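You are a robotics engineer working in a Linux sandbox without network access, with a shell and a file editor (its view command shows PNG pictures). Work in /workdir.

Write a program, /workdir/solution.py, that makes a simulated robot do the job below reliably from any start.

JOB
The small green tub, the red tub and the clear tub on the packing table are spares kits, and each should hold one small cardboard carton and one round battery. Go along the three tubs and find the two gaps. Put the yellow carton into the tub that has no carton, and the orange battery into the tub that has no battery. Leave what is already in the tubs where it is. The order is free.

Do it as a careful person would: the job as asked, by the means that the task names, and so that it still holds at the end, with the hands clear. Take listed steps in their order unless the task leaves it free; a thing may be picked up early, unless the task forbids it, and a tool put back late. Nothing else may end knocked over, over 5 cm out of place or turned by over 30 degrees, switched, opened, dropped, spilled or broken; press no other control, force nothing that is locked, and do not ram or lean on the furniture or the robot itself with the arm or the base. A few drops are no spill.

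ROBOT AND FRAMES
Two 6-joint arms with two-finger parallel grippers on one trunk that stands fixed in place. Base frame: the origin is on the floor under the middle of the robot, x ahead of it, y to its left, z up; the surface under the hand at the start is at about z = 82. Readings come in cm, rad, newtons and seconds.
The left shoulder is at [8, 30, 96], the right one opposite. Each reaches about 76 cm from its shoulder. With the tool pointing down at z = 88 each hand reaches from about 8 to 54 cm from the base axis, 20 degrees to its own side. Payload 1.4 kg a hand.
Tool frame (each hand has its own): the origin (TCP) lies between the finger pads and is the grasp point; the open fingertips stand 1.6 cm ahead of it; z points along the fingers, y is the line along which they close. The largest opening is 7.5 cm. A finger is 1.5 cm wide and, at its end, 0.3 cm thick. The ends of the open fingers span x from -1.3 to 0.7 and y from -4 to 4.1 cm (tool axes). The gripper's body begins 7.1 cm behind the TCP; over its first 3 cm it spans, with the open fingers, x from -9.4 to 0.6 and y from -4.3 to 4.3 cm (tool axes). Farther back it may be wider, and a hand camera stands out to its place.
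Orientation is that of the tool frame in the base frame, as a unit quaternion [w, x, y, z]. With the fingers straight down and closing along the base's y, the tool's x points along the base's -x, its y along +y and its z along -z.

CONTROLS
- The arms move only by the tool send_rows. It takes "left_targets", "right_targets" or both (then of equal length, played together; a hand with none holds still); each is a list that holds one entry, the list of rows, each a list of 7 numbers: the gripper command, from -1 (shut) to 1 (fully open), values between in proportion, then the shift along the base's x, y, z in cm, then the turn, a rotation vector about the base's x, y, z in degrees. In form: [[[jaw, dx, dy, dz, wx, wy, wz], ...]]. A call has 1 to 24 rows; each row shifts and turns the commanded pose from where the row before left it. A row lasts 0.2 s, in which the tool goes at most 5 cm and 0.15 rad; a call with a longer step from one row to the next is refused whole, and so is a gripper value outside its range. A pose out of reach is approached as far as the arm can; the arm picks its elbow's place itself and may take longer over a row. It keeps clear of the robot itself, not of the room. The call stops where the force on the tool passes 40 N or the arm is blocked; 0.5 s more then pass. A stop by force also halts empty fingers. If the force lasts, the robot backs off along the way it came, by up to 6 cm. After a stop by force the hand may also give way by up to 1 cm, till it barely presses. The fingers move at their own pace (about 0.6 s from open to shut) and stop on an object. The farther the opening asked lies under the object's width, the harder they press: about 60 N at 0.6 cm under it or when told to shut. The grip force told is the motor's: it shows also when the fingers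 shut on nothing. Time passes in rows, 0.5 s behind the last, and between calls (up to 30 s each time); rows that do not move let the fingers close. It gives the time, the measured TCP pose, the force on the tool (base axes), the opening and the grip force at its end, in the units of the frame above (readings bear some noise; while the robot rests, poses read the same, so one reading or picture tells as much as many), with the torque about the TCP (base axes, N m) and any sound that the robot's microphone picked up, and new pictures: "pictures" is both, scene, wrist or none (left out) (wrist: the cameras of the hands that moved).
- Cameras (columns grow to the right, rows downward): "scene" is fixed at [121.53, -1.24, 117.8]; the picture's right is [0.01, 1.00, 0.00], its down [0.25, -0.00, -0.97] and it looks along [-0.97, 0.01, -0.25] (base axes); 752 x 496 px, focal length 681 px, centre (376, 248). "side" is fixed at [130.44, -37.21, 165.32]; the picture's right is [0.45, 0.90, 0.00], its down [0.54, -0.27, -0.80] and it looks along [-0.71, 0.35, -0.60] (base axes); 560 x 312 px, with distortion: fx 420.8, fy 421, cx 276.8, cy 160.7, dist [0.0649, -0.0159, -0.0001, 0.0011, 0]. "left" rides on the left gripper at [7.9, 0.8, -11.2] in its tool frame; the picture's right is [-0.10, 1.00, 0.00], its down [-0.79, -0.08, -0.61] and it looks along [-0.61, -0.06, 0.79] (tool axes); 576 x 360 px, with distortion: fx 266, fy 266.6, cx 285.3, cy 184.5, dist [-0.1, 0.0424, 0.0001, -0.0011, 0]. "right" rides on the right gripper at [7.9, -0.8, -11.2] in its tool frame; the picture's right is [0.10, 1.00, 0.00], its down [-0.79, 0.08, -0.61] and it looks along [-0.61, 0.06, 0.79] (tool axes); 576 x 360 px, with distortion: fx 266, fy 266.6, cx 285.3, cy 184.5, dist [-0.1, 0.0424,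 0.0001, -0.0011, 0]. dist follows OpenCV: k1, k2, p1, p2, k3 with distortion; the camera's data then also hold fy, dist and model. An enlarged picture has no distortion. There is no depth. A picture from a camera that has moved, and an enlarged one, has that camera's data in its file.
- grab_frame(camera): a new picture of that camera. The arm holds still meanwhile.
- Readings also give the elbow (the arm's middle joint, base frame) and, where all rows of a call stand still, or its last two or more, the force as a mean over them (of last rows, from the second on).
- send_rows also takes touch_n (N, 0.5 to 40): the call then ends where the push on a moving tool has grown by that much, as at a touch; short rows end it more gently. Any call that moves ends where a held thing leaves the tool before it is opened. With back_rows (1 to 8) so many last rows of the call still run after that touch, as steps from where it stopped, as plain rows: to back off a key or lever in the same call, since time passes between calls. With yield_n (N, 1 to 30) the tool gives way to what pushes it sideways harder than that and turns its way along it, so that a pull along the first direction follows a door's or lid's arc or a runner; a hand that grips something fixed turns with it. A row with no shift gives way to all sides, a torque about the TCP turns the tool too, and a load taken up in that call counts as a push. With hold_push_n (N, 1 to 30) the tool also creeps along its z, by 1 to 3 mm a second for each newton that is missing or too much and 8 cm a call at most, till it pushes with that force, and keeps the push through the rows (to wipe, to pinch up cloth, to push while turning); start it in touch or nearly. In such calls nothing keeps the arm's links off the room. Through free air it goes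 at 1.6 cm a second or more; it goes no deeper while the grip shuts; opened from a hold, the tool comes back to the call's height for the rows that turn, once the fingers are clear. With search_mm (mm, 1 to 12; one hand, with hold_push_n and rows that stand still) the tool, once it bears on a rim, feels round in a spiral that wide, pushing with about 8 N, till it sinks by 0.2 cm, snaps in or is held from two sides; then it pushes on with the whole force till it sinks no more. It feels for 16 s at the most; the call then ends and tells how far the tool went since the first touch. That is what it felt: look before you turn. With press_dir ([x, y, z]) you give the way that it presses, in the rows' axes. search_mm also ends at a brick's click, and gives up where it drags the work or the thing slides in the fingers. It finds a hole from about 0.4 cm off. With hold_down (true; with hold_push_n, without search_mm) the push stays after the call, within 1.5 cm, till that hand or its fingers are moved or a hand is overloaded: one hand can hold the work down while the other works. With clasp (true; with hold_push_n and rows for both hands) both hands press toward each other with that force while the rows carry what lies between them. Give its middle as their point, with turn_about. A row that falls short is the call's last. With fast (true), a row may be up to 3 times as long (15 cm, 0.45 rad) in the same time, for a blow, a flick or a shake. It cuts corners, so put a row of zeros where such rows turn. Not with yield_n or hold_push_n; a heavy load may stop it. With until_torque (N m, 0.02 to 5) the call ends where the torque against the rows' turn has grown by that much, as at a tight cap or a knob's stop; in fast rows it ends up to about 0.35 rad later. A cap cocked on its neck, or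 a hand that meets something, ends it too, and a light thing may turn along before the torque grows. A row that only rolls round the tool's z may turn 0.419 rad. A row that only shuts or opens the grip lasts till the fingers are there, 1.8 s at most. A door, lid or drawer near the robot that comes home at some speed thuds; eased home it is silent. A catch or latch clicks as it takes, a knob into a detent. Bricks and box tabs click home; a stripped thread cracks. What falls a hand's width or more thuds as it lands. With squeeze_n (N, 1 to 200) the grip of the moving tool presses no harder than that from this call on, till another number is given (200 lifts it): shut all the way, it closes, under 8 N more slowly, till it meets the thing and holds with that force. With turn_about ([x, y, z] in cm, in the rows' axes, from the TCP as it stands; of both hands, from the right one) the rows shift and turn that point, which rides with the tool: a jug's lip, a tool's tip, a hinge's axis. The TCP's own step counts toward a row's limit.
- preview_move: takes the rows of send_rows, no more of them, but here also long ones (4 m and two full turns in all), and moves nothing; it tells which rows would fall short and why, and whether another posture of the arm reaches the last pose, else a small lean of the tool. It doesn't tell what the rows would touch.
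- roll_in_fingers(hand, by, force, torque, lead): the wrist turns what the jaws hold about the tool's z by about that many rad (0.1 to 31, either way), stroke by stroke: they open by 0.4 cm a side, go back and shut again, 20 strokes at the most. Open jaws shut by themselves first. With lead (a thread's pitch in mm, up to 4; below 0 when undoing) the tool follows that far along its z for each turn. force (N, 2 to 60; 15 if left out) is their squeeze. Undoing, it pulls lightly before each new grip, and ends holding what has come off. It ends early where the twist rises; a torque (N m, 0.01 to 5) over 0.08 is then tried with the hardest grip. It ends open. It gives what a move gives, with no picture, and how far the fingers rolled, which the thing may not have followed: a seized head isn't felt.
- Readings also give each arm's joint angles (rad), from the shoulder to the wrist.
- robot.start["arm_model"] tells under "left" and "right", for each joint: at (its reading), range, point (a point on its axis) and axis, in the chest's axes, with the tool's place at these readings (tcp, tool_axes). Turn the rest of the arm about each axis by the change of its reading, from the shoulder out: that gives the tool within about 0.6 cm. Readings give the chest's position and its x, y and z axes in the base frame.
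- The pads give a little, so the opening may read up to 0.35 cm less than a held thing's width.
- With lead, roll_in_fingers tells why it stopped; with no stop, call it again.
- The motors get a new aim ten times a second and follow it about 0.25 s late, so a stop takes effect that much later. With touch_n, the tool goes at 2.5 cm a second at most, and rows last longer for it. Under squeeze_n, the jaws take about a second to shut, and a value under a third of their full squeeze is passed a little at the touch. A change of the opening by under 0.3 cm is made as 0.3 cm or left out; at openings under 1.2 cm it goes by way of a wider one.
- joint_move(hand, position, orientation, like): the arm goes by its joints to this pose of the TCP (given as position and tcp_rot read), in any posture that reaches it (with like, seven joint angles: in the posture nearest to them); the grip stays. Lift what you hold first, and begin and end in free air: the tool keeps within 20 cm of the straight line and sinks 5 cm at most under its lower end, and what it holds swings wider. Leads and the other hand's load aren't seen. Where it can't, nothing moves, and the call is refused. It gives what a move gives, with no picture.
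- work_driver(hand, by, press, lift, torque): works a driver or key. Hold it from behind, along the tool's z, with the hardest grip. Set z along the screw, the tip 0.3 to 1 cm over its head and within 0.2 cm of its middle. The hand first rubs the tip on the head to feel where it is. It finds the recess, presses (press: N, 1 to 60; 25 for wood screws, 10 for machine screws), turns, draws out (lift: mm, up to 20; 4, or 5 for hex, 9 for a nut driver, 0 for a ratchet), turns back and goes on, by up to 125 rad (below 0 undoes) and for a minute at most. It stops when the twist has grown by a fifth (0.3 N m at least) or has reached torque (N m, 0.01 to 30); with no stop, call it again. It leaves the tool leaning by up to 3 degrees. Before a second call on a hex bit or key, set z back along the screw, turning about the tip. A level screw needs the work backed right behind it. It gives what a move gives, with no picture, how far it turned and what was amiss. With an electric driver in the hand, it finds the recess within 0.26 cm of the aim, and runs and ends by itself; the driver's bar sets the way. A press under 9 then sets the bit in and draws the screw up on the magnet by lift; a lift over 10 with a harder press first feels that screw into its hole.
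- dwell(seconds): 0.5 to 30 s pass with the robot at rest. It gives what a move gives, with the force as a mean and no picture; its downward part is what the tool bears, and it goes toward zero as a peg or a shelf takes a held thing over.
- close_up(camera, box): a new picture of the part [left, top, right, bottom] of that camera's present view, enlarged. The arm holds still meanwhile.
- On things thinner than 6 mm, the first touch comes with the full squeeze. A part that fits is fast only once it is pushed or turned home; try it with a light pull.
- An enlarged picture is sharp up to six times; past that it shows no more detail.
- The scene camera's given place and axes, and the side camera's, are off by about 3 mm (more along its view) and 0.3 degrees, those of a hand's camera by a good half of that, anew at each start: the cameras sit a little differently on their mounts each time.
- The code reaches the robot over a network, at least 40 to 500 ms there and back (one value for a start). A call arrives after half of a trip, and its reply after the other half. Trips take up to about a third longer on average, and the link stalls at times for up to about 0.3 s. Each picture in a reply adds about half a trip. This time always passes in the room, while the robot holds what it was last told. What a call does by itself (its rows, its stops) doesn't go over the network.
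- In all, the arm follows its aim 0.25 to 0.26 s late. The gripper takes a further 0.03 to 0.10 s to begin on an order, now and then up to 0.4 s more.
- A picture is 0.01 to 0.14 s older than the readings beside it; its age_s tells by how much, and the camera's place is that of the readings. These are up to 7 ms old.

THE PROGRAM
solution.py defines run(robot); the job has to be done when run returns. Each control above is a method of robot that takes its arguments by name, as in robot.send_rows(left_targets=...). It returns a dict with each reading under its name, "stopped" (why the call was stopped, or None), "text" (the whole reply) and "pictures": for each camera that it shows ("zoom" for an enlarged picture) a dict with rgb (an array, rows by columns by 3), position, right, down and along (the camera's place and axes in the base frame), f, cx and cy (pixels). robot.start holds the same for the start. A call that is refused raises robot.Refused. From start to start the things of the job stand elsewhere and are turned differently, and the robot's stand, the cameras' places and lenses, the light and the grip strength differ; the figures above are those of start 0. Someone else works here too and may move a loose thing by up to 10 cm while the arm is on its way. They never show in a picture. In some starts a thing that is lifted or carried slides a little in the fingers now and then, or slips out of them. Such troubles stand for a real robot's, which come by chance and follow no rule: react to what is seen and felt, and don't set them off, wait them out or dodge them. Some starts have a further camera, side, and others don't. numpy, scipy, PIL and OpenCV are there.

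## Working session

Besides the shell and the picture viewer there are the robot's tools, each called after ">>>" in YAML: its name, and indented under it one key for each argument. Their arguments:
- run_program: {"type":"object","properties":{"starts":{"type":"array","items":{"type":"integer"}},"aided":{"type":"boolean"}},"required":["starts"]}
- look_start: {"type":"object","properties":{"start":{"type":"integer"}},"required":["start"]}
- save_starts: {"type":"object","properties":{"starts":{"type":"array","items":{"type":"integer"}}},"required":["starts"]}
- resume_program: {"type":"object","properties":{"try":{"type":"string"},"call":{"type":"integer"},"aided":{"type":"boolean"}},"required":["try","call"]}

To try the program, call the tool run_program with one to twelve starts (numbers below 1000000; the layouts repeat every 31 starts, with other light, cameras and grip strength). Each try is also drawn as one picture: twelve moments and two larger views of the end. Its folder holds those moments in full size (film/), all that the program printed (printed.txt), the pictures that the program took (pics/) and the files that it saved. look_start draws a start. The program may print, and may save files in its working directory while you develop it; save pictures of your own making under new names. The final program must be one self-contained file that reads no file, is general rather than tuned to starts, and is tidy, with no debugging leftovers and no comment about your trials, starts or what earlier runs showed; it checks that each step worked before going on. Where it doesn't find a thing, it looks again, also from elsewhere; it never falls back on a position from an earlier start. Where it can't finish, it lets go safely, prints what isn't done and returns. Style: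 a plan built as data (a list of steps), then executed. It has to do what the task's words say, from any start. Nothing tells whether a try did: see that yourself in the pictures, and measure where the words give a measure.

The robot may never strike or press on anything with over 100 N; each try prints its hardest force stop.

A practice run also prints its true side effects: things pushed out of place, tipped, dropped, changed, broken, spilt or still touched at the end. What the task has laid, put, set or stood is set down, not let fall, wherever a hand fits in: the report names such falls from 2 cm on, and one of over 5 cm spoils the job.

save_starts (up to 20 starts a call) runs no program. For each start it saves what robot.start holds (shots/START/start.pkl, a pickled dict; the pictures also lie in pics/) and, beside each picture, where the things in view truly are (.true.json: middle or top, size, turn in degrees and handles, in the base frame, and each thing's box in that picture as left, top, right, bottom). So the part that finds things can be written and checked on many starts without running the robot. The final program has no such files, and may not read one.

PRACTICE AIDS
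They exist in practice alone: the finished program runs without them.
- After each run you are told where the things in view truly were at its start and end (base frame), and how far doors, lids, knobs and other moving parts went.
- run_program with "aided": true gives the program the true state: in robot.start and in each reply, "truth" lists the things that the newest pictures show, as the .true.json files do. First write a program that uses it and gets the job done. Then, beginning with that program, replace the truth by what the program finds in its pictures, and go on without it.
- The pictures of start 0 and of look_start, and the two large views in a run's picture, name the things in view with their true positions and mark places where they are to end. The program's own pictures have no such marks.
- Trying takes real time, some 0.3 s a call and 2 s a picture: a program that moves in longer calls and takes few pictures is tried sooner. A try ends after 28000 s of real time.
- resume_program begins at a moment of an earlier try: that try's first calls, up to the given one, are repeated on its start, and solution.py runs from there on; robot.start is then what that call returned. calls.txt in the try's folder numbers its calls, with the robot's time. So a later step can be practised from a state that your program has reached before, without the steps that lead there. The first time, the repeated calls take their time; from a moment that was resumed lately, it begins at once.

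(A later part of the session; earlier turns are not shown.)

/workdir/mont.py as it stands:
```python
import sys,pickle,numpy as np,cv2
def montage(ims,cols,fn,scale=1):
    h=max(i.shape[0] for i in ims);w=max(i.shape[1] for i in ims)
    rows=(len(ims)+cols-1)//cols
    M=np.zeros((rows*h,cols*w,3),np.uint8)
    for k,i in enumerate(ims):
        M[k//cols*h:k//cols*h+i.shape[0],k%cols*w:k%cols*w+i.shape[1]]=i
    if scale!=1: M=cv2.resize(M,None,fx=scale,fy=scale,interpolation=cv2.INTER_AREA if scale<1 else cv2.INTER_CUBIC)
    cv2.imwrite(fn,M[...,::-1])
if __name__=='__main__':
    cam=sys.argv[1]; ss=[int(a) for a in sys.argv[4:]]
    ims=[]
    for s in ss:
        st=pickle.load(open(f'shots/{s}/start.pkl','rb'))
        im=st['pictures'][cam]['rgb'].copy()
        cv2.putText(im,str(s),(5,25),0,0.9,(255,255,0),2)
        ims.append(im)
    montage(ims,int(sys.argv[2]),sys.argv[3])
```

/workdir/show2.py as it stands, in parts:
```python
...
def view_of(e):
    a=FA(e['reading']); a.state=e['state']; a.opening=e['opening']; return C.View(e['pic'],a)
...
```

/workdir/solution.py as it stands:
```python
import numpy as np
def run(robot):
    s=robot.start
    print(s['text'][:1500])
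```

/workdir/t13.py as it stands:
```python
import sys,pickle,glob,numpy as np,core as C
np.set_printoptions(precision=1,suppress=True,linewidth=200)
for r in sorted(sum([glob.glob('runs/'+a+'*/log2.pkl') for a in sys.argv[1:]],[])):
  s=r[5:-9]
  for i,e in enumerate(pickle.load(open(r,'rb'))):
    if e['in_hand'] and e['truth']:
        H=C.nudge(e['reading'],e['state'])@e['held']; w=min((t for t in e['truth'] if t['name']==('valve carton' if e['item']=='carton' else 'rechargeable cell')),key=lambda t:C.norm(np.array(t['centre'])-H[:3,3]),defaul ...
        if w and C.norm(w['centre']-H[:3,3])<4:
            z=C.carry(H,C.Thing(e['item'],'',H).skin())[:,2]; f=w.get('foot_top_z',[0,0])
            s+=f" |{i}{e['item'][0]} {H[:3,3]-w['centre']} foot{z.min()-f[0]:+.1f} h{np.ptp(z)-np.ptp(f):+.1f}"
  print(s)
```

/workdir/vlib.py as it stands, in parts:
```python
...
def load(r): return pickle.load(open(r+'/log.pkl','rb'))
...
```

```bash
cd /workdir; cp /tmp/sol_keep.py solution.py; cut -c1-190 runs/011_start43/events.txt | awk '$1>165' | grep -v "settle" ; python t13.py 011
```

```text
 166.3 LOOK 15 l fill_gap>locate tool [49.69 10.36 99.34] err [-0.3   0.77  0.1 ] [-1.2 -1.7  2.2] ['green tub', 'red tub', 'yellow carton', 'orange battery', 'blue battery', 'blue carton']
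 166.3    best_of cost 8.4 [ 1.27  0.3  -0.24  3.1  -3.04  3.38 -3.09  0.42 -0.15  0.4 ]
 186.6 LOOK 16 l fill_gap>pick tool [54.77  6.77 88.73] err [-0.11  0.23  0.11] [-0.4 -1.1  1.8] ['green tub', 'red tub', 'yellow carton', 'orange battery', 'blue battery', 'clear tub', 'gre
 190.8 LOOK 17 l fill_gap>pick>descend tool [54.52  7.44 86.98] err [-0.11  0.23  0.09] [-0.4 -1.1  1.7] ['green tub', 'red tub', 'yellow carton', 'orange battery', 'blue battery', 'clear tu
 193.5 LOOK 18 l fill_gap>pick>descend tool [54.45  7.54 85.22] err [-0.1   0.25  0.13] [-0.7 -0.9  1.8] ['green tub', 'red tub', 'orange battery', 'green battery']
 201.1    touch_down depth 1.20 z84.05 lead [-0.73  0.11 -1.28]
 202.7    set_jaw 1.90 -> 1.89
 203.4    touch_down depth 0.50 z83.89 lead [-0.64 -0.05 -0.89]
 205.4    set_jaw 0.00 -> 1.33
 207.7 PRINT Going again: stopped in row 6 (left hand): the held thing left the tool; the commanded pose is now the measured one.
 219.7 LOOK 19 l fill_gap>locate tool [50.6  11.01 98.86] err [-0.2   0.62  0.21] [-1.1 -1.1  2.4] ['green tub', 'red tub', 'yellow carton', 'orange battery', 'blue battery', 'blue carton']
 219.7    best_of cost 7.6 [ 1.28  0.26 -0.28  3.02 -0.92 -3.39 -3.15  0.52  0.18  0.26]
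 239.1 LOOK 20 l fill_gap>pick tool [54.88  6.87 88.53] err [-0.09  0.11  0.17] [-0.3 -0.8  1.9] ['green tub', 'red tub', 'yellow carton', 'orange battery', 'blue battery', 'clear tub', 'gre
 241.7 LOOK 21 l fill_gap>pick>descend tool [54.5   7.38 86.92] err [-0.08  0.14  0.15] [-0.1 -0.8  2. ] ['green tub', 'red tub', 'yellow carton', 'orange battery', 'blue battery', 'clear tu
 243.4 LOOK 22 l fill_gap>pick>descend tool [54.59  7.28 85.57] err [-0.04  0.12  0.12] [-0.5 -0.8  2. ] ['green tub', 'red tub', 'yellow carton', 'orange battery', 'green battery']
 248.8    touch_down depth 1.20 z84.10 lead [-0.3   0.02 -1.29]
 250.3    set_jaw 1.90 -> 1.93
 251.1    touch_down depth 0.50 z83.97 lead [-0.27 -0.08 -0.92]
 253.2    set_jaw 0.00 -> 1.36
 255.0 LOOK 23 l fill_gap>pick tool [54.31  7.59 88.14] err [-0.03  0.21  0.13] [-0.2 -0.9  2.2] ['green tub', 'red tub', 'yellow carton', 'blue battery', 'clear tub', 'green battery']
 255.0    held change [0.15 0.02 0.2 ] [ 0. -4. -0.] opening 1.36
 255.0    best_of cost 4.2 [ 4.3   1.33 -1.85  0.34  0.67  0.62]
 259.9 PRINT Going again: stopped in row 1 (left hand): the held thing left the tool; the commanded pose is now the measured one.
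 271.9 LOOK 24 l fill_gap>locate tool [50.74 10.76 98.94] err [-0.11  0.53  0.24] [-1.  -1.3  2.3] ['green tub', 'red tub', 'yellow carton', 'orange battery', 'blue battery', 'blue carton']
 271.9    best_of cost 6.2 [-0.6   0.49 -0.06  3.24  4.36 -1.54  1.47 -0.36 -0.8   0.6 ]
 287.1 LOOK 25 l fill_gap>pick tool [53.71  5.38 88.42] err [-0.06  0.14  0.32] [-1.2 -1.1  2. ] ['green tub', 'red tub', 'yellow carton', 'orange battery', 'blue battery', 'clear tub', 'gre
 291.7 LOOK 26 l fill_gap>pick>descend tool [53.34  5.71 86.9 ] err [-0.14  0.03  0.29] [-1.1 -0.9  1.8] ['green tub', 'red tub', 'yellow carton', 'orange battery', 'clear tub', 'green batte
 297.1 LOOK 27 l fill_gap>pick>descend tool [53.34  5.74 84.72] err [-0.19  0.01  0.22] [-1.2 -1.   1.8] ['green tub', 'red tub', 'orange battery', 'clear tub', 'green battery']
 303.8    touch_down depth 1.20 z83.90 lead [ 0.17  0.05 -1.29]
 305.9    set_jaw 1.90 -> 1.78
 306.7    touch_down depth 0.50 z83.87 lead [ 0.11  0.03 -0.92]
 310.3    set_jaw 0.00 -> 1.29
 312.1 LOOK 28 l fill_gap>pick tool [53.42  5.83 88.36] err [-0.15  0.02  0.27] [-1.  -1.1  2. ] ['green tub', 'red tub', 'yellow carton', 'clear tub', 'green battery']
 312.1    held change [0.09 0.05 0.18] [-0.  2. -0.] opening 1.29
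 312.1    best_of cost 5.5 [ 5.04  1.38  1.58 -0.13 -0.73  0.96]
 321.6 LOOK 29 l fill_gap>set_down tool [70.78 13.33 89.7 ] err [0.09 0.16 0.28] [-1.6 -0.1  1.7] ['red tub', 'blue carton']
 321.6    held change [ 0.04 -0.05 -0.29] [-0.  9. -0.] opening 1.29
 327.6 LOOK 30 l fill_gap>set_down>descend tool [70.11 12.82 88.14] err [0.14 0.3  0.16] [-1.8 -0.2  1.6] ['red tub', 'blue carton']
 331.6 LOOK 31 l fill_gap>set_down>descend tool [69.97 12.67 87.09] err [0.15 0.29 0.19] [-1.8 -0.5  1.7] ['red tub', 'blue carton']
 339.8    touch_down depth 0.76 z85.00 lead [ 0.07  0.05 -0.72]
 341.4    set_jaw 2.20 -> 2.20
 347.1 LOOK 32 l fill_gap>locate tool [62.75 15.02 97.26] err [0.14 0.37 0.21] [-1.8 -0.7  2. ] ['green tub', 'red tub', 'orange battery', 'blue carton']
 347.1 PRINT Done: put the orange battery into its tub.
 356.9 PRINT Done: move the hands clear.
011_start33 |11c [0.1 0.5 0. ] foot-0.0 h+0.2 |12c [0.1 0.3 0.1] foot-0.0 h+0.2 |20b [-0.1  0.6  0.2] foot+0.1 h+0.1 |21b [ 0.4  0.2 -0. ] foot-0.3 h+0.5
011_start34 |11c [ 0.3 -0.   0. ] foot-0.0 h+0.2 |12c [ 0.3 -0.1  0. ] foot-0.1 h+0.3 |20b [ 0.4 -0.1  0. ] foot-0.1 h+0.2 |21b [ 0.1 -0.4  0.2] foot+0.1 h+0.2
011_start35 |11c [0.3 0.4 0. ] foot+0.0 h+0.0 |12c [ 0.3  0.  -0.2] foot-0.2 h-0.0 |20b [0.1 0.6 0. ] foot-0.2 h+0.4 |21b [0.2 0.2 0.1] foot+0.4 h-0.6
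011_start38 |17c [-0.4  0.6 -0.1] foot-0.5 h+0.7 |18c [ 0.1  0.5 -0. ] foot+0.0 h-0.0 |26b [ 0.   0.5 -0. ] foot+0.0 h-0.1 |27b [0.2 0.3 0.2] foot+0.3 h-0.3
011_start39 |11c [-0.1  0.5  0.2] foot+0.0 h+0.3 |12c [0.1 0.5 0. ] foot+0.3 h-0.4 |20b [0.4 0.8 0.1] foot-0.2 h+0.6 |21b [ 0.9  0.6 -0.1] foot+0.1 h-0.5
011_start40 |11c [ 0.4 -0.5 -0.2] foot-0.5 h+0.5 |12c [0.6 0.  0.3] foot+0.5 h-0.3 |20b [ 0.4 -0.   0.2] foot+0.1 h+0.3 |21b [ 0.2 -0.2  0.3] foot+0.6 h-0.5
011_start41 |11c [ 0.1 -0.2  0.1] foot-0.0 h+0.2 |12c [ 0.3 -1.3  0.4] foot+0.4 h+0.1 |20b [ 0.6  0.2 -0.2] foot-0.6 h+0.8 |21b [0.3 0.  0.1] foot+0.6 h-1.0
011_start42 |11c [ 0.2 -0.6  0. ] foot-0.3 h+0.7 |12c [-0.2 -0.4  0. ] foot-0.0 h+0.1 |22b [ 0.  -0.   0.1] foot+0.1 h-0.1 |23b [ 0.4 -0.1  0.2] foot+0.1 h+0.3
011_start43 |11c [-0.3  1.   0. ] foot-0.0 h+0.2 |12c [0.  0.7 0. ] foot+0.0 h+0.0 |23b [ 0.1  0.2 -0.1] foot-0.3 h+0.3 |28b [0.3 0.3 0.1] foot+0.1 h+0.1 |29b [0.4 0.1 0.3] foot+0.3 h-0.0
011_start44 |11c [ 0.2 -0.4 -0. ] foot-0.2 h+0.2 |12c [ 0.2 -0.5  0.3] foot+0.2 h+0.2 |20b [0.3 0.2 0.9] foot+0.9 h+0.0 |25b [ 0.4 -0.2  0.2] foot-0.1 h+0.5 |26b [-1.  -1.5  2. ] foot+2.4 h-0.7 |28b [-1.  -1.2  1.6] foot+1.9 h-0.6
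011_start46 |11c [-0.1  0.1  0.1] foot-0.1 h+0.4 |12c [ 0.3 -0.3  0.3] foot+0.2 h-0.0 |24b [-0.1 -1.   0.3] foot-0.3 h+1.2 |25b [0.8 0.6 1.3] foot+2.1 h-1.7 |29b [0.9 0.6 1. ] foot+1.8 h-1.6
011_start47 |11c [ 0.  -0.2  0.1] foot-0.1 h+0.4 |12c [ 0.7 -0.7 -0.1] foot-1.0 h+1.7 |20b [-0.2 -0.1  0.1] foot+0.1 h-0.1 |21b [0.2 0.1 0.1] foot+0.3 h-0.5
```

```bash
cd /workdir; cat t13.py t11.py show2.py; cat runs/011_start44/printed.txt runs/011_start46/printed.txt
```

```text
import sys,pickle,glob,numpy as np,core as C
np.set_printoptions(precision=1,suppress=True,linewidth=200)
for r in sorted(sum([glob.glob('runs/'+a+'*/log2.pkl') for a in sys.argv[1:]],[])):
  s=r[5:-9]
  for i,e in enumerate(pickle.load(open(r,'rb'))):
    if e['in_hand'] and e['truth']:
        H=C.nudge(e['reading'],e['state'])@e['held']; w=min((t for t in e['truth'] if t['name']==('valve carton' if e['item']=='carton' else 'rechargeable cell')),key=lambda t:C.norm(np.array(t['centre'])-H[:3,3]),default=None)
        if w and C.norm(w['centre']-H[:3,3])<4:
            z=C.carry(H,C.Thing(e['item'],'',H).skin())[:,2]; f=w.get('foot_top_z',[0,0])
            s+=f" |{i}{e['item'][0]} {H[:3,3]-w['centre']} foot{z.min()-f[0]:+.1f} h{np.ptp(z)-np.ptp(f):+.1f}"
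  print(s)
import sys,pickle,glob,cv2,numpy as np,core as C,devlib as D
from show2 import view_of
np.set_printoptions(precision=2,suppress=True,linewidth=200)
st=D.start(0); CH={h:C.Chain(st['arm_model'][h],np.array(st['chest position'])) for h in('left','right')}
log=pickle.load(open('runs/'+sys.argv[1]+'/log2.pkl','rb'))
TR={}
for i,e in enumerate(log):
    TR.update({(t['name'],round(t['centre'][1]/3) if 0 else t['name']):t for t in e['truth'] if 'tub' in t['name'] or 'food' in t['name']})
    if i not in eval(sys.argv[2]): continue
    W=D.to_things(list(TR.values())+[t for t in e['truth'] if 'tub' not in t['name']],False)
    B=[C.Thing(*t[:3]) for t in e['things']]; tool=C.nudge(e['reading'],e['state'])
    s='%d sl%.1f '%(i,CH[e['side']].slack(e['reading']))
    for b in B:
        if C.norm(b.place-tool[:3,3])<12:
            w=min((x for x in W.values() if x.kind==b.kind),key=lambda x:C.norm(x.place-b.place),default=None)
            if w is not None: s+=f"| {b.name[:9]} {b.place[:2]-w.place[:2]} {np.degrees((C.heading(b.pose)-C.heading(w.pose)+np.pi/2)%np.pi-np.pi/2):.0f}"
            P=C.hand_points(e['opening']); d=b.distance(C.carry(tool,P)); s+=f" hand {d.min():.2f}@{P[d.argmin()]}"
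    if e['item']:
        H=tool@e['held']; w=min((t for t in e['truth'] if t['name']==('valve carton' if e['item']=='carton' else 'rechargeable cell')),key=lambda t:C.norm(np.array(t['centre'])-H[:3,3]),default=None)
        if w: s+=f" | held {H[:3,3]-w['centre']} z {w['centre'][2]} tilt {np.degrees(np.arcsin(H[2,0])):.0f} {[(k,v) for k,v in w.items() if k not in('name','centre','size','box','handles')]}"
    print(s)
import sys,pickle,cv2,numpy as np,core as C
from vlib import FA,overlay
from mont import montage
def view_of(e):
    a=FA(e['reading']); a.state=e['state']; a.opening=e['opening']; return C.View(e['pic'],a)
if __name__=='__main__':
    log=pickle.load(open('runs/'+sys.argv[1]+'/log2.pkl','rb'))
    idx=eval(sys.argv[2]) if len(sys.argv)>2 else range(len(log)); cols=int(sys.argv[3]) if len(sys.argv)>3 else 4
    ims=[]
    for i in idx:
        e=log[i]; v=view_of(e); im=overlay(v,[C.Thing(*t[:3]) for t in e['things']])
        if e['item']: overlay(v,[C.Thing(e['item'],C.ITEMS[e['item']],v.arm.tool@e['held'])],(0,255,255),im)
        im=im[:560].copy(); cv2.putText(im,f"{i} {e['tag'][-22:]}",(5,550),0,1.4,(255,255,0),3); ims.append(im)
    montage(ims,cols,'v/a.png',1500/1152/cols)
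238s Going again: stopped in row 5 (left hand): the held thing left the tool; the commanded pose is now the measured one.
316s Going again: the orange battery is held up 4.1 cm before its place.
looks 33 real 541
205s Going again: the fingers shut to 0.0 cm, which is not the width of the orange battery.
292s Going again: the orange battery is held up 1.1 cm before its place.
looks 34 real 531
```

```bash
cd /workdir; cut -c1-170 runs/011_start44/events.txt | awk '$1>195' ; python t11.py 011_start44 "range(19,33)"; python show2.py 011_start44 "[20,25,26,27,28,29]" 3
```

```text
 206.5    settle z88.2 miss [0.   0.01 0.07] lead [-0.24 -0.08 -0.32]
 206.5 LOOK 17 l fill_gap>pick tool [48.72 22.41 88.7 ] err [0.   0.55 0.17] [2.4 2.4 4.9] ['red tub', 'orange battery', 'clear tub', 'blue carton']
 212.8    settle z88.2 miss [ 0.18 -0.1   0.4 ] lead [0.04 0.1  0.51]
 215.1    settle z86.7 miss [ 0.08 -0.04  0.14] lead [-0.03  0.04  0.08]
 215.1 LOOK 18 l fill_gap>pick>descend tool [48.34 22.58 86.64] err [0.01 0.39 0.21] [2.5 2.6 4.6] ['red tub', 'orange battery', 'clear tub', 'blue carton']
 217.2    settle z86.7 miss [0.07 0.07 0.08] lead [0.04 0.1  0.16]
 219.5    settle z85.2 miss [-0.03 -0.01 -0.12] lead [-0.21  0.12 -0.23]
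 219.5 LOOK 19 l fill_gap>pick>descend tool [48.39 22.68 85.35] err [-0.04  0.33  0.2 ] [2.5 2.6 4.5] ['orange battery', 'clear tub', 'blue carton']
 219.5    settle z85.2 miss [-0.07  0.09 -0.11] lead [-0.21  0.12 -0.23]
 222.9    settle z83.7 miss [0.01 0.04 0.03] lead [-0.28  0.2  -0.46]
 224.2    touch_down depth 1.20 z83.63 lead [-0.35  0.21 -1.22]
 226.1    set_jaw 1.90 -> 1.88
 227.1    touch_down depth 0.50 z83.65 lead [-0.13  0.28 -0.93]
 229.9    set_jaw 0.00 -> 1.30
 232.5 LOOK 20 l fill_gap>pick tool [48.17 22.69 88.13] err [0.06 0.37 0.2 ] [2.7 2.6 4.5] ['red tub', 'clear tub', 'blue carton']
 232.5    held change [-0.57  0.19  1.2 ] [  0. -60.   0.] opening 1.3
 232.5    best_of cost 7.4 [ 4.33 -1.62  2.3  -0.67 -0.8   0.1 ]
 238.1 PRINT Going again: stopped in row 5 (left hand): the held thing left the tool; the commanded pose is now the measured one.
 243.6 LOOK 21 l fill_gap>locate tool [47.26 23.34 99.2 ] err [-0.21  0.64 -0.19] [2.3 3.5 5. ] ['green tub', 'red tub', 'yellow carton', 'orange battery', 'blue battery'
 243.6    best_of cost 3.3 [ 1.3  -0.09  0.04  3.44  3.68 -0.69 -1.26 -0.6   0.71  0.11]
 258.3    settle z88.3 miss [ 0.17 -0.02  0.4 ] lead [-0.   -0.02  0.02]
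 258.3 LOOK 22 l fill_gap>pick tool [51.12 17.14 88.2 ] err [0.05 0.75 0.14] [2.7 2.5 5. ] ['red tub', 'orange battery', 'blue carton', 'blue carton', 'green battery']
 261.5    settle z88.3 miss [-0.09  0.08 -0.12] lead [-0.17 -0.14 -0.28]
 265.1    settle z86.8 miss [-0.08  0.12 -0.06] lead [ 0.11 -0.08  0.15]
 265.1 LOOK 23 l fill_gap>pick>descend tool [51.11 16.81 86.85] err [0.06 0.75 0.17] [2.6 2.7 4.9] ['red tub', 'orange battery', 'blue carton', 'green battery']
 267.2    settle z86.8 miss [-0.04  0.01  0.11] lead [ 0.07 -0.07  0.27]
 268.4    settle z85.3 miss [-0.1   0.07 -0.19] lead [-0.04 -0.    0.08]
 268.4 LOOK 24 l fill_gap>pick>descend tool [51.1  16.75 85.46] err [0.04 0.65 0.18] [2.7 2.8 4.8] ['red tub', 'orange battery', 'blue carton', 'green battery']
 272.7    settle z85.3 miss [-0.09  0.05 -0.04] lead [0.03 0.12 0.35]
 273.9    settle z83.8 miss [ 0.    0.03 -0.18] lead [0.03 0.16 0.17]
 275.4    touch_down depth 1.20 z83.81 lead [ 0.    0.17 -1.17]
 277.4    set_jaw 1.90 -> 1.93
 278.5    touch_down depth 0.50 z83.82 lead [ 0.28  0.17 -0.93]
 280.9    set_jaw 0.00 -> 1.30
 283.0 LOOK 25 l fill_gap>pick tool [50.36 16.82 88.52] err [-0.01  0.57  0.19] [2.7 2.7 4.9] ['red tub', 'blue carton', 'blue carton', 'green battery']
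 283.0    held change [0.14 0.19 0.01] [0. 6. 0.] opening 1.3
 283.0    best_of cost 1.7 [ 3.79  0.87  1.22 -0.48 -0.63  0.1 ]
 298.2    settle z90.8 miss [-0.22  0.04 -0.11] lead [0.38 0.22 1.69]
 298.2 LOOK 26 l fill_gap>set_down tool [69.38  9.61 91.16] err [-0.94 -1.05  0.46] [-4.2  5.6  7.1] ['red tub', 'blue carton']
 298.2    held change [-0.08 -0.02 -0.05] [ 0. -6.  0.] opening 1.3
 305.6    settle z90.6 miss [ 0.04 -0.15 -0.02] lead [ 0.23 -0.12  0.03]
 309.1    settle z89.3 miss [-0.06  0.01 -0.77] lead [-0.15 -0.14 -1.87]
 309.1 LOOK 27 l fill_gap>set_down>descend tool [70.5  11.84 89.79] err [-0.83 -0.56  0.16] [-3.   6.3  6.8] ['red tub', 'blue carton']
 313.3    settle z89.3 miss [ 0.   -0.06 -0.5 ] lead [-0.21 -0.66 -1.6 ]
 315.7    settle z88.1 miss [ 0.05 -0.07 -1.57] lead [-0.11 -0.67 -2.67]
 315.7 PRINT Going again: the orange battery is held up 4.1 cm before its place.
 320.4    best_of cost 1.4 [ 2.79  0.1   1.27 -0.44 -0.66  0.1 ]
 326.9    settle z90.6 miss [-0.23  0.04 -0.32] lead [ 0.24 -0.22  1.48]
 326.9 LOOK 28 l fill_gap>set_down tool [70.35 11.15 90.68] err [-0.77 -0.55 -0.03] [-2.3  5.6  6.6] ['red tub', 'blue carton']
 326.9    held change [ 0.12 -0.01 -0.07] [ 0. -0.  0.] opening 1.3
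 329.3    settle z90.6 miss [0.06 0.06 0.04] lead [ 0.3  -0.16  1.52]
 333.8    settle z89.3 miss [ 0.03  0.09 -0.14] lead [ 0.12  0.03 -0.43]
 333.8 LOOK 29 l fill_gap>set_down>descend tool [70.19 11.06 89.47] err [-0.68 -0.6  -0.01] [-2.3  5.3  6.6] ['red tub', 'blue carton']
 335.8    settle z89.3 miss [-0.09  0.06 -0.02] lead [ 0.03  0.08 -0.45]
 339.4    settle z88.1 miss [ 0.07  0.1  -0.08] lead [0.3  0.09 1.24]
 339.4 LOOK 30 l fill_gap>set_down>descend tool [69.95 11.02 87.9 ] err [-0.77 -0.73 -0.25] [-2.1  5.4  6.7] ['red tub', 'blue carton']
 342.5    settle z88.1 miss [-0.1   0.   -0.02] lead [0.28 0.3  1.39]
 348.5    settle z86.8 miss [ 0.14 -0.11  0.25] lead [-0.34  0.25 -0.85]
 348.5 LOOK 31 l fill_gap>set_down>descend tool [70.29 12.02 85.93] err [-0.54 -0.22 -0.88] [-3.5  4.7  6.4] ['red tub', 'blue carton']
 353.0    settle z86.8 miss [-0.12  0.01  0.08] lead [ 0.1  -0.16  0.1 ]
 358.4    settle z85.6 miss [ 0.05 -0.01 -0.33] lead [-0.45  0.03 -1.43]
 359.7    touch_down depth 0.48 z85.93 lead [-0.31  0.03 -0.92]
 361.6    set_jaw 2.20 -> 2.20
 376.7 LOOK 32 l fill_gap>locate tool [62.78 14.58 96.49] err [-0.35  0.7  -1.24] [0.1 5.7 7.1] ['green tub', 'red tub', 'yellow carton', 'orange battery', 'blue battery'
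 376.7 PRINT Done: put the orange battery into its tub.
 388.6 PRINT Done: move the hands clear.
19 sl4.3 | orange ba [ 0.39 -0.03] 0 hand 0.95@[-0.9  -1.65  1.6 ]
20 sl3.0  | held [0.31 0.21 0.85] z 85.0 tilt 59 [('yaw', -147.0), ('tilt', 57), ('foot_top_z', [82.5, 87.5])]
21 sl2.1 
22 sl2.7 | orange ba [ 0.53 -0.22] -1 hand 3.14@[-0.9 -1.7  1.6]
23 sl3.1 | orange ba [ 0.52 -0.23] -1 hand 1.94@[-0.9 -1.7  1.6]
24 sl3.5 | orange ba [ 0.53 -0.2 ] -0 hand 1.03@[-0.9 -1.7  1.6]
25 sl2.6  | held [ 0.39 -0.25  0.16] z 87.3 tilt -6 [('yaw', -163.0), ('tilt', 0), ('foot_top_z', [86.6, 88.0])]
26 sl1.0 | red tub [1.33 0.37] -0 hand 5.26@[ 0.45 -0.65  1.6 ]| blue cart [ 0.58 -0.16] 2 hand 4.45@[0.45 0.95 1.6 ] | held [-1.   -1.53  2.02] z 87.8 tilt 25 [('yaw', -38.0), ('tilt', 48), ('foot_top_z', [85.7, 89.8])]
27 sl1.2 | red tub [1.51 0.27] -1 hand 3.27@[-0.9   0.95  1.6 ]| blue cart [ 0.4  -0.49] 1 hand 4.24@[0.45 1.08 1.  ] | held [-1.08 -1.09  1.42] z 87.0 tilt 27 [('yaw', -46.0), ('tilt', 49), ('foot_top_z', [84.9, 89.0])]
28 sl1.0 | red tub [1.5  0.27] -0 hand 4.40@[-0.9   0.95  1.6 ]| blue cart [ 0.4  -0.45] 1 hand 4.71@[0.45 0.95 1.6 ] | held [-0.97 -1.19  1.64] z 87.7 tilt 27 [('yaw', -42.0), ('tilt', 48), ('foot_top_z', [85.7, 89.8])]
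29 sl1.3 | red tub [1.47 0.32] -0 hand 3.57@[ 0.45 -0.95  1.6 ]| blue cart [ 0.35 -0.35] 1 hand 3.67@[0.45 1.08 1.  ] | held [-0.95 -1.2   1.43] z 86.7 tilt 26 [('yaw', -41.0), ('tilt', 48), ('foot_top_z', [84.7, 88.7])]
30 sl1.5 | red tub [1.46 0.49] -1 hand 2.75@[-0.9  -0.95  1.6 ]| blue cart [ 0.39 -0.26] 1 hand 2.20@[0.45 1.21 0.4 ] | held [-1.1  -1.33  1.25] z 85.3 tilt 26 [('yaw', -41.0), ('tilt', 47), ('foot_top_z', [83.3, 87.3])]
31 sl1.7 | red tub [ 0.67 -0.46] -1 hand 0.12@[-2.18  1.35 -0.2 ]| blue cart [-0.16 -0.28] 1 hand 1.46@[ 0.45  1.53 -0.9 ] | held [-0.86 -0.57  0.41] z 84.2 tilt 25 [('yaw', -41.0), ('tilt', 47), ('foot_top_z', [82.2, 86.1])]
32 sl1.8 
```

View /workdir/v/a.png

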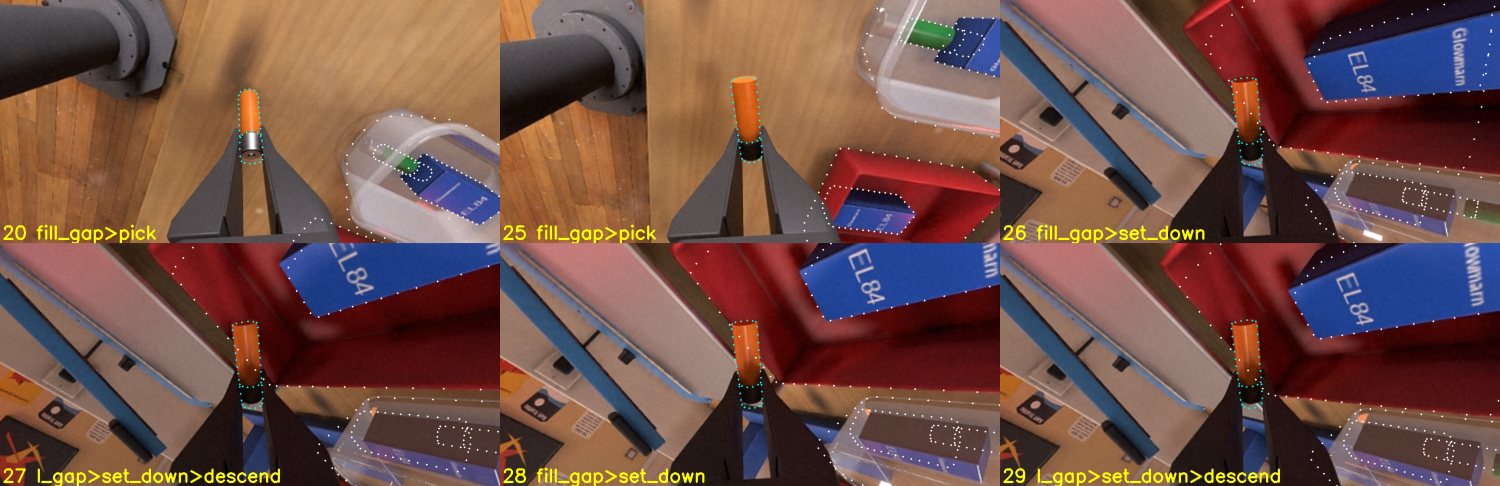

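```bash
cd /workdir; cut -c1-170 runs/011_start46/events.txt | awk '$1>160' ; python t11.py 011_start46 "range(16,34)"; python show2.py 011_start46 "[17,18,19,20,23,24,25,28,29]" 3
```

```text
 164.5 LOOK 16 l fill_gap>locate tool [51.25 22.19 99.88] err [-0.13  0.31  0.45] [-0.1 -1.6 -1.4] ['green tub', 'red tub', 'yellow carton', 'orange battery', 'blue batte
 164.5    best_of cost 3.9 [-0.47  0.43 -0.04  3.14  4.27  1.28  1.78 -0.05 -0.6   1.21]
 180.9    settle z88.2 miss [ 0.01  0.03 -0.16] lead [ 0.1  -0.01 -0.58]
 180.9 LOOK 17 l fill_gap>pick tool [54.61 21.3  88.45] err [-0.02  0.57  0.52] [-0.3 -1.4 -1.1] ['red tub', 'orange battery', 'blue carton']
 184.9    settle z88.2 miss [-0.02 -0.02 -0.19] lead [ 0.12 -0.16  0.32]
 189.8    settle z86.7 miss [ 0.02 -0.03  0.24] lead [ 0.17 -0.05  0.34]
 189.8 LOOK 18 l fill_gap>pick>descend tool [54.22 20.9  86.29] err [-0.    0.36  0.32] [-0.3 -1.6 -1.2] ['red tub']
 192.1    settle z86.7 miss [0.08 0.03 0.04] lead [0.43 0.05 0.81]
 194.1    settle z85.2 miss [-0.08  0.03 -0.21] lead [ 0.1   0.18 -0.18]
 194.1 LOOK 19 l fill_gap>pick>descend tool [54.29 20.95 85.34] err [-0.    0.26  0.22] [-0.3 -1.9 -1.3] ['red tub', 'orange battery']
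 195.4    settle z85.2 miss [ 0.04  0.02 -0.14] lead [ 0.14  0.21 -0.32]
 197.4    settle z83.7 miss [-0.11 -0.05 -0.14] lead [-0.14  0.13 -0.81]
 198.2    touch_down depth 1.20 z83.82 lead [-0.14  0.12 -1.25]
 199.8    set_jaw 1.90 -> 1.87
 200.5    touch_down depth 0.50 z83.78 lead [-0.44  0.08 -0.91]
 203.3    set_jaw 0.00 -> 0.00
 204.7    set_jaw 3.14 -> 3.09
 204.7 PRINT Going again: the fingers shut to 0.0 cm, which is not the width of the orange battery.
 213.2 LOOK 20 l fill_gap>locate tool [48.04 27.36 99.58] err [-0.11  0.34  0.33] [-0.2 -1.7 -1.4] ['green tub', 'red tub', 'orange battery', 'blue carton', 'clear tub', 
 213.2    best_of cost 2.6 [ 1.18 -0.02  0.01  3.11  3.72  0.82  1.18 -0.53 -0.61  0.1 ]
 225.5    settle z88.2 miss [-0.19 -0.04 -0.14] lead [-0.12 -0.27 -0.67]
 225.5 LOOK 21 l fill_gap>pick tool [51.55 25.14 88.24] err [0.   0.41 0.25] [-0.2 -1.7 -1.4] ['red tub', 'orange battery', 'blue carton', 'green battery']
 229.3    settle z88.2 miss [-0.04  0.09 -0.07] lead [ 0.26 -0.06  0.78]
 231.9    settle z86.7 miss [ 0.09 -0.05 -0.12] lead [ 0.22 -0.03  0.06]
 231.9 LOOK 22 l fill_gap>pick>descend tool [51.06 24.96 86.79] err [-0.04  0.35  0.24] [-0.3 -1.5 -1.5] ['red tub', 'orange battery', 'blue carton', 'green battery']
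 233.3    settle z86.7 miss [ 0.1  -0.04 -0.11] lead [ 0.32 -0.06 -0.05]
 235.3    settle z85.2 miss [-0.13 -0.02  0.1 ] lead [-0.08  0.06 -0.5 ]
 235.3 LOOK 23 l fill_gap>pick>descend tool [51.32 25.04 85.13] err [-0.04  0.4   0.3 ] [-0.4 -1.5 -1.5] ['red tub', 'orange battery', 'blue carton', 'green battery']
 236.7    settle z85.2 miss [-0.02 -0.09  0.14] lead [-0.1  -0.02 -0.36]
 238.5    settle z83.7 miss [-0.   -0.07 -0.14] lead [-0.15 -0.15 -0.82]
 239.3    touch_down depth 1.20 z83.79 lead [-0.17 -0.18 -1.27]
 240.9    set_jaw 1.90 -> 2.01
 241.7    touch_down depth 0.50 z83.84 lead [ 0.12 -0.15 -0.92]
 244.1    set_jaw 0.00 -> 1.29
 246.6 LOOK 24 l fill_gap>pick tool [50.63 24.95 88.74] err [-0.04  0.4   0.24] [-0.5 -1.4 -1.3] ['red tub', 'blue carton', 'blue carton', 'green battery']
 246.6    held change [ 0.1  -0.07 -0.12] [ 0. 14.  0.] opening 1.29
 246.6    best_of cost 2.7 [ 2.35 -3.13  0.06 -0.55 -0.31  0.1 ]
 258.2    settle z90.7 miss [-0.01 -0.06  0.2 ] lead [ 0.04 -0.48  0.2 ]
 258.2 LOOK 25 l fill_gap>set_down tool [68.48 12.92 90.61] err [-0.05  0.5   0.38] [ 1.1 -1.3 -0.9] ['red tub']
 258.2    held change [ 0.15  0.13 -0.12] [0. 9. 0.] opening 1.29
 263.8    settle z90.5 miss [-0.07 -0.14 -0.16] lead [ 0.24 -0.24  0.86]
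 267.8    settle z89.3 miss [-0.07 -0.07 -0.23] lead [ 0.06 -0.09 -0.16]
 267.8 LOOK 26 l fill_gap>set_down>descend tool [68.72 12.47 89.61] err [-0.15  0.37  0.48] [ 1.6 -1.4 -0.7] ['red tub']
 274.3    settle z89.3 miss [ 0.02 -0.17  0.13] lead [ 0.24 -0.15  0.59]
 278.6    settle z88.0 miss [-0.02  0.18  0.07] lead [ 0.25 -0.04  0.43]
 278.6 LOOK 27 l fill_gap>set_down>descend tool [68.76 12.42 87.84] err [-0.24  0.35  0.37] [ 1.4 -1.5 -0.8] ['red tub', 'blue carton']
 284.4    settle z88.0 miss [ 0.02 -0.03  0.24] lead [ 0.16 -0.19  0.1 ]
 287.4    settle z86.8 miss [-0.09  0.05 -0.23] lead [-0.42 -0.   -1.  ]
 287.4 LOOK 28 l fill_gap>set_down>descend tool [69.01 12.55 87.04] err [-0.2   0.37  0.41] [ 1.2 -1.6 -0.8] ['red tub', 'blue carton']
 289.6    settle z86.8 miss [ 0.07  0.01 -0.2 ] lead [-0.28  0.05 -1.3 ]
 292.1    settle z85.5 miss [-0.28  0.09 -1.04] lead [-0.82  0.15 -2.14]
 292.1 PRINT Going again: the orange battery is held up 1.1 cm before its place.
 296.4    best_of cost 2.5 [ 2.46 -2.96  0.07 -0.41 -0.25  0.18]
 301.6    settle z90.5 miss [-0.    0.11  0.27] lead [0.36 0.07 1.11]
 301.6 LOOK 29 l fill_gap>set_down tool [68.8  12.33 90.19] err [-0.19  0.25  0.33] [ 1.4 -1.5 -0.8] ['red tub']
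 301.6    held change [ 0.09  0.   -0.22] [ 0. 10.  0.] opening 1.29
 307.0    settle z90.2 miss [-0.04 -0.03  0.18] lead [ 0.15  0.05 -0.03]
 311.1    settle z89.0 miss [-0.02  0.06 -0.21] lead [0.33 0.05 0.63]
 311.1 LOOK 30 l fill_gap>set_down>descend tool [69.36 12.86 89.26] err [-0.25  0.3   0.41] [ 1.1 -1.5 -0.9] ['red tub', 'blue carton']
 313.9    settle z89.0 miss [-0.04  0.06  0.01] lead [ 0.07 -0.22 -0.63]
 314.9    settle z87.7 miss [-0.03  0.03  0.14] lead [ 0.04 -0.19 -0.49]
 314.9 LOOK 31 l fill_gap>set_down>descend tool [69.48 12.82 87.59] err [-0.23  0.4   0.41] [ 1.2 -1.5 -0.9] ['red tub', 'blue carton']
 319.4    settle z87.7 miss [ 0.05  0.04 -0.29] lead [ 0.24 -0.21  0.91]
 321.1    settle z86.5 miss [-0.14  0.05  0.12] lead [-0.02 -0.1   0.28]
 321.1 LOOK 32 l fill_gap>set_down>descend tool [69.63 12.55 86.28] err [-0.18  0.36  0.34] [ 1.3 -1.4 -0.9] ['red tub']
 324.9    settle z86.5 miss [0.01 0.06 0.03] lead [ 0.16 -0.07  0.61]
 328.6    settle z85.2 miss [-0.12  0.08 -0.62] lead [-0.35  0.08 -1.72]
 329.3    touch_down depth 1.06 z85.85 lead [-0.36  0.07 -1.3 ]
 330.9    set_jaw 2.20 -> 2.18
 343.4 LOOK 33 l fill_gap>locate tool [61.02 15.65 97.25] err [0.02 0.04 0.57] [ 0.4 -1.4 -1.2] ['green tub', 'red tub', 'orange battery', 'blue carton']
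 343.4 PRINT Done: put the orange battery into its tub.
 354.0 PRINT Done: move the hands clear.
16 sl1.7 
17 sl2.7 | blue cart [-0.12  0.58] 1 hand 4.96@[-0.9   1.84  1.6 ]| orange ba [ 0.49 -1.43] 1 hand 3.50@[ 0.45 -1.54  1.6 ]
18 sl3.7 | blue cart [-0.14  0.62] 1 hand 4.29@[-1.73  2.11  0.4 ]
19 sl4.1 | blue cart [-0.15  0.64] 1 hand 3.99@[-2.18  2.25 -0.2 ]| green bat [1.2  0.53] 1 hand 7.65@[ 0.45  3.08 -3.2 ]| orange ba [ 0.14 -1.07] 1 hand 3.34@[ 0.45 -1.54  0.4 ]
20 sl1.9 
21 sl1.7 | green bat [1.26 0.57] 0 hand 6.98@[0.45 1.84 1.6 ]| orange ba [ 0.11 -1.12] 0 hand 3.23@[-0.9  -1.54  1.6 ]
22 sl2.4 | green bat [1.27 0.61] 0 hand 7.05@[0.45 1.84 1.6 ]| orange ba [ 0.11 -1.11] 0 hand 1.93@[-0.9   1.54  1.6 ]
23 sl3.0 | green bat [1.25 0.6 ] 1 hand 6.46@[ 0.45  2.25 -0.2 ]| orange ba [ 0.1  -1.14] 0 hand 0.68@[-0.9  -1.54  1.6 ]
24 sl1.3  | held [-0.07 -0.95  0.3 ] z 87.6 tilt -15 [('yaw', 14.0), ('tilt', 1), ('foot_top_z', [86.9, 88.3])]
25 sl0.9 | red tub [-0.08  0.27] 0 hand 3.73@[ 0.45 -0.95  1.6 ]| blue cart [-0.14  0.25] -0 hand 4.41@[0.45 0.95 1.6 ] | held [0.85 0.6  1.26] z 88.0 tilt 22 [('yaw', 84.0), ('tilt', 48), ('foot_top_z', [85.6, 90.4])]
26 sl1.3 | red tub [0.   0.36] 0 hand 2.65@[ 0.45 -0.95  1.6 ]| blue cart [-0.12  0.28] 0 hand 3.78@[0.45 0.95 1.6 ] | held [0.84 0.82 1.66] z 86.6 tilt 23 [('yaw', 89.0), ('tilt', 49), ('foot_top_z', [84.2, 89.1])]
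27 sl1.7 | red tub [0.05 0.31] 0 hand 1.21@[ 0.45 -0.95  1.6 ]| blue cart [-0.05  0.33] 1 hand 2.38@[0.45 1.21 0.4 ] | held [0.68 0.55 1.29] z 85.2 tilt 23 [('yaw', 89.0), ('tilt', 49), ('foot_top_z', [82.8, 87.6])]
28 sl1.7 | red tub [0.04 0.28] -0 hand 1.18@[ 0.45 -0.95  1.6 ]| blue cart [-0.09  0.29] 1 hand 1.90@[ 0.45  1.35 -0.2 ] | held [0.83 0.68 1.09] z 84.6 tilt 24 [('yaw', 90.0), ('tilt', 44), ('foot_top_z', [82.3, 86.9])]
29 sl0.8 | red tub [0.05 0.37] 0 hand 3.12@[ 0.45 -0.95  1.6 ]| blue cart [-0.09  0.3 ] 1 hand 4.32@[0.45 0.95 1.6 ] | held [0.88 0.62 1.03] z 87.9 tilt 13 [('yaw', 87.0), ('tilt', 36), ('foot_top_z', [85.9, 90.0])]
30 sl1.0 | red tub [0.09 0.27] -0 hand 2.63@[ 0.45 -0.95  1.6 ]| blue cart [-0.03  0.29] 2 hand 3.70@[0.45 1.08 1.  ] | held [0.78 0.72 1.01] z 87.0 tilt 13 [('yaw', 95.0), ('tilt', 37), ('foot_top_z', [85.0, 89.1])]
31 sl1.0 | red tub [0.11 0.16] -0 hand 1.68@[ 0.45 -0.95  1.6 ]| blue cart [-0.05  0.2 ] 1 hand 2.50@[ 0.45  1.35 -0.2 ] | held [0.78 0.59 0.94] z 85.4 tilt 13 [('yaw', 95.0), ('tilt', 36), ('foot_top_z', [83.3, 87.4])]
32 sl1.6 | red tub [0.04 0.19] -0 hand 1.19@[-0.9  -0.95  1.6 ]| blue cart [-0.06  0.2 ] 1 hand 1.56@[ 0.45  1.71 -1.6 ] | held [0.86 0.61 0.72] z 84.3 tilt 14 [('yaw', 95.0), ('tilt', 34), ('foot_top_z', [82.3, 86.3])]
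33 sl2.8 
```

View /workdir/v/a.png

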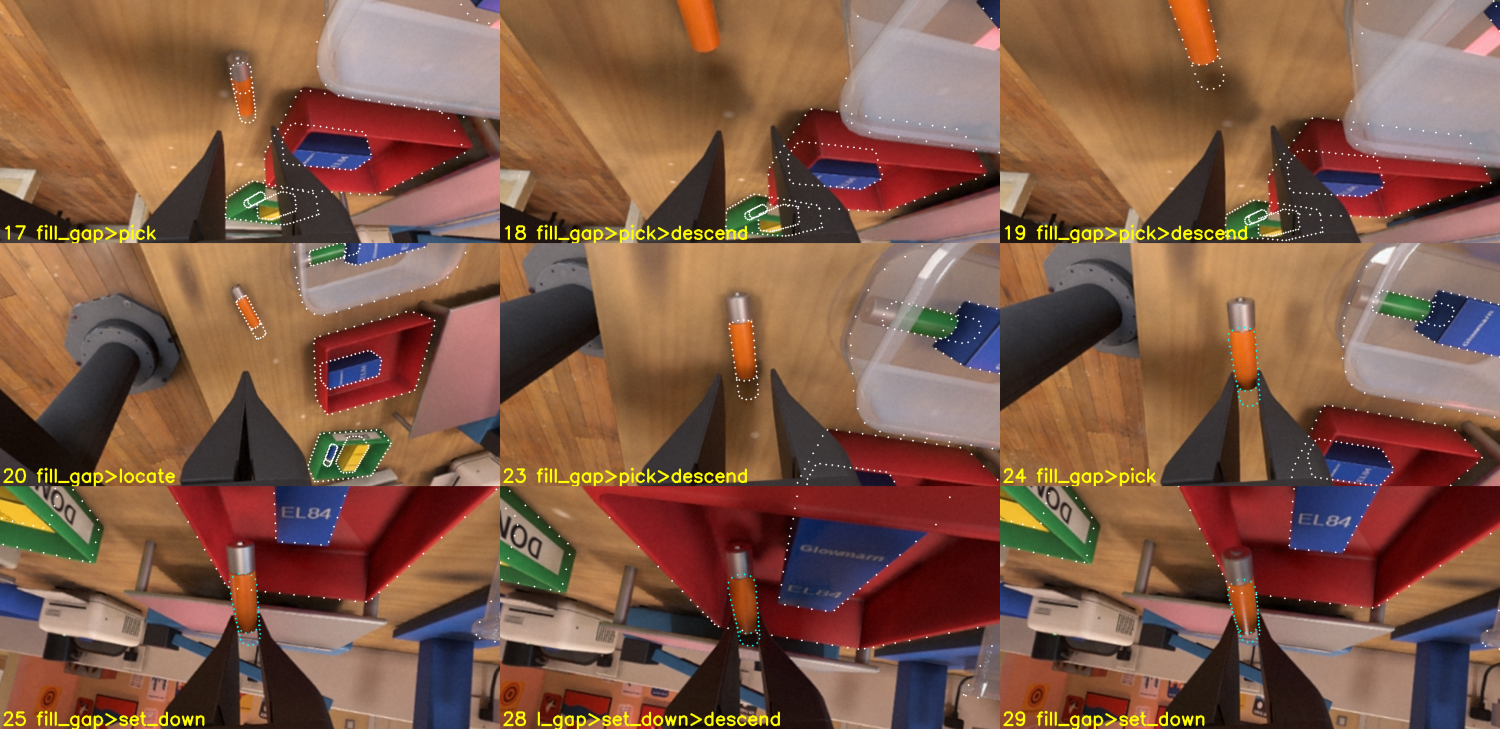

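```bash
cd /workdir; cat > t15.py <<'EOF'
import sys,pickle,cv2,numpy as np,core as C
from show2 import view_of
from mont import montage
ims=[]
for spec in sys.argv[1:]:
    r,i,col=spec.split(':'); e=pickle.load(open('runs/'+r+'/log2.pkl','rb'))[int(i)]; v=view_of(e)
    ims+= [v.rgb.astype(np.uint8), np.repeat((v.maps[col]*255).astype(np.uint8)[...,None],3,2)]
montage(ims,2,'v/a.png',1.0)
EOF
python t15.py 011_start44:26:red 011_start46:23:clear; cat mont.py vlib.py t10.py
```

```text
import sys,pickle,numpy as np,cv2
def montage(ims,cols,fn,scale=1):
    h=max(i.shape[0] for i in ims);w=max(i.shape[1] for i in ims)
    rows=(len(ims)+cols-1)//cols
    M=np.zeros((rows*h,cols*w,3),np.uint8)
    for k,i in enumerate(ims):
        M[k//cols*h:k//cols*h+i.shape[0],k%cols*w:k%cols*w+i.shape[1]]=i
    if scale!=1: M=cv2.resize(M,None,fx=scale,fy=scale,interpolation=cv2.INTER_AREA if scale<1 else cv2.INTER_CUBIC)
    cv2.imwrite(fn,M[...,::-1])
if __name__=='__main__':
    cam=sys.argv[1]; ss=[int(a) for a in sys.argv[4:]]
    ims=[]
    for s in ss:
        st=pickle.load(open(f'shots/{s}/start.pkl','rb'))
        im=st['pictures'][cam]['rgb'].copy()
        cv2.putText(im,str(s),(5,25),0,0.9,(255,255,0),2)
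        ims.append(im)
    montage(ims,int(sys.argv[2]),sys.argv[3])
import pickle,glob,numpy as np,core as C,devlib as D,cv2,types
from mont import montage
np.set_printoptions(precision=2,suppress=True,linewidth=200)
RUNS=sorted(r for r in glob.glob('/workdir/runs/00[5-7]_start*') if glob.glob(r+'/log.pkl'))
def load(r): return pickle.load(open(r+'/log.pkl','rb'))
def fake(e,err=None):
    return None if e['side'] is None or e['tag']=='end_scene' else types.SimpleNamespace(reading=e['reading'],opening=e['opening'],error=np.zeros(6) if err is None else err,item=None,held=None)
COL=dict(yellow=(255,255,0),orange=(255,128,0),red=(255,0,0),green=(0,200,0),blue=(0,80,255),clear=(170,170,170))
def classpic(v):
    o=np.zeros_like(v.rgb)
    for c,m in v.maps.items(): o+=m[...,None]*np.array(COL[c],np.float32)
    o[v.open==0]=v.rgb[v.open==0]*.6+(40,0,60)
    return o.clip(0,255).astype(np.uint8)
def overlay(v,things,col=(255,255,255),im=None):
    if im is None: im=cv2.resize(v.rgb.astype(np.uint8),None,fx=2,fy=2,interpolation=cv2.INTER_CUBIC)
    for t in things:
        for p in C.outlines(t.kind,t.colour):
            px,n,l,_=(x[0] for x in p.draw(v,t.pose[None].copy()))
            for q in px[l>0]:
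                if abs(q).max()<2000: cv2.circle(im,tuple((2*q+.5).round().astype(int)),2,col,-1)
    return im
class FA:
    def __init__(s,reading): s.reading=reading; s.state=np.zeros(6); s.opening=0; s.item=s.held=None
    tool=property(lambda s:C.nudge(s.reading,s.state))
def keyof(t,sc):
    if t.is_tub: return t.colour
    if t.colour in('yellow','orange'): return t.kind
    tub=[u for u in sc.things if u.is_tub and u.holds(t)]
    return (tub[0].colour if tub else '?')+'_'+t.kind
def dev(P,Q,kind):
    per=2*np.pi if kind=='battery' else np.pi
    return np.r_[P[:3,3]-Q[:3,3],np.degrees((C.heading(P)-C.heading(Q)+per/2)%per-per/2)]
def report(sc,W,seen=()):
    s=''
    for t in sc.things:
        k=keyof(t,sc)
        if k not in W: s+=f' FALSE:{k}({t.colour}){t.state}'; continue
        d=dev(t.pose,W[k].pose,t.kind); s+=f" {'*' if t in seen else ''}{k[:3] if '_' not in k else k[0]+'_'+k.split('_')[1][0]}:{C.norm(d[:2]):.1f}/{abs(d[3]):.0f}"
    return s
import sys,pickle,glob,cv2,numpy as np,core as C
from show2 import view_of
np.set_printoptions(precision=1,suppress=True,linewidth=200)
from vlib import overlay
np.set_printoptions(precision=1)
ims=[];m=C.minimise; last=[0]
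def mm(*a,**k):
    r=m(*a,**k); last[0]=r[1]; return r
C.minimise=mm
for r in sorted(sum([glob.glob('runs/'+a+'*/log2.pkl') for a in sys.argv[1:]],[])):
  s=r[5:-9]; held={}
  for i,e in enumerate(pickle.load(open(r,'rb'))):
    if e['in_hand'] and e['truth']:
        v=view_of(e); a=v.arm; a.item=C.Thing(e['item'],C.ITEMS[e['item']],np.eye(4)); a.held=e['held0'] if e['tag'].endswith('pick') else held[e['item']]
        held[e['item']]=h=C.find_in_hand(v); H=a.tool@h
        w=min((t for t in e['truth'] if t['name']==('valve carton' if e['item']=='carton' else 'rechargeable cell')),key=lambda t:C.norm(np.array(t['centre'])-H[:3,3]),default=None)
        if w and C.norm(w['centre']-H[:3,3])<4:
            z=C.carry(H,a.item.skin())[:,2]; f=w.get('foot_top_z',[0,0])
            s+=f" |{i}{e['item'][0]} {H[:3,3]-w['centre']} f{z.min()-f[0]:+.1f} h{np.ptp(z)-np.ptp(f):+.1f} s{-last[0]:.1f}"
            if abs(z.min()-f[0])>.55:
                im=cv2.resize((255*(v.rgb/255)**.7).astype(np.uint8),None,fx=2,fy=2); overlay(v,[C.Thing(e['item'],a.item.colour,H)],(0,255,255),im)
                m2=cv2.resize((np.dstack([v.maps[a.item.colour],0*v.open,1-v.open])*255).astype(np.uint8),None,fx=2,fy=2)
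                ims.append(np.vstack([im[120:520,450:700],m2[120:520,450:700]]))
  print(s)
if ims: cv2.imwrite('v/a.png',np.hstack(ims[-7:])[...,::-1])
```

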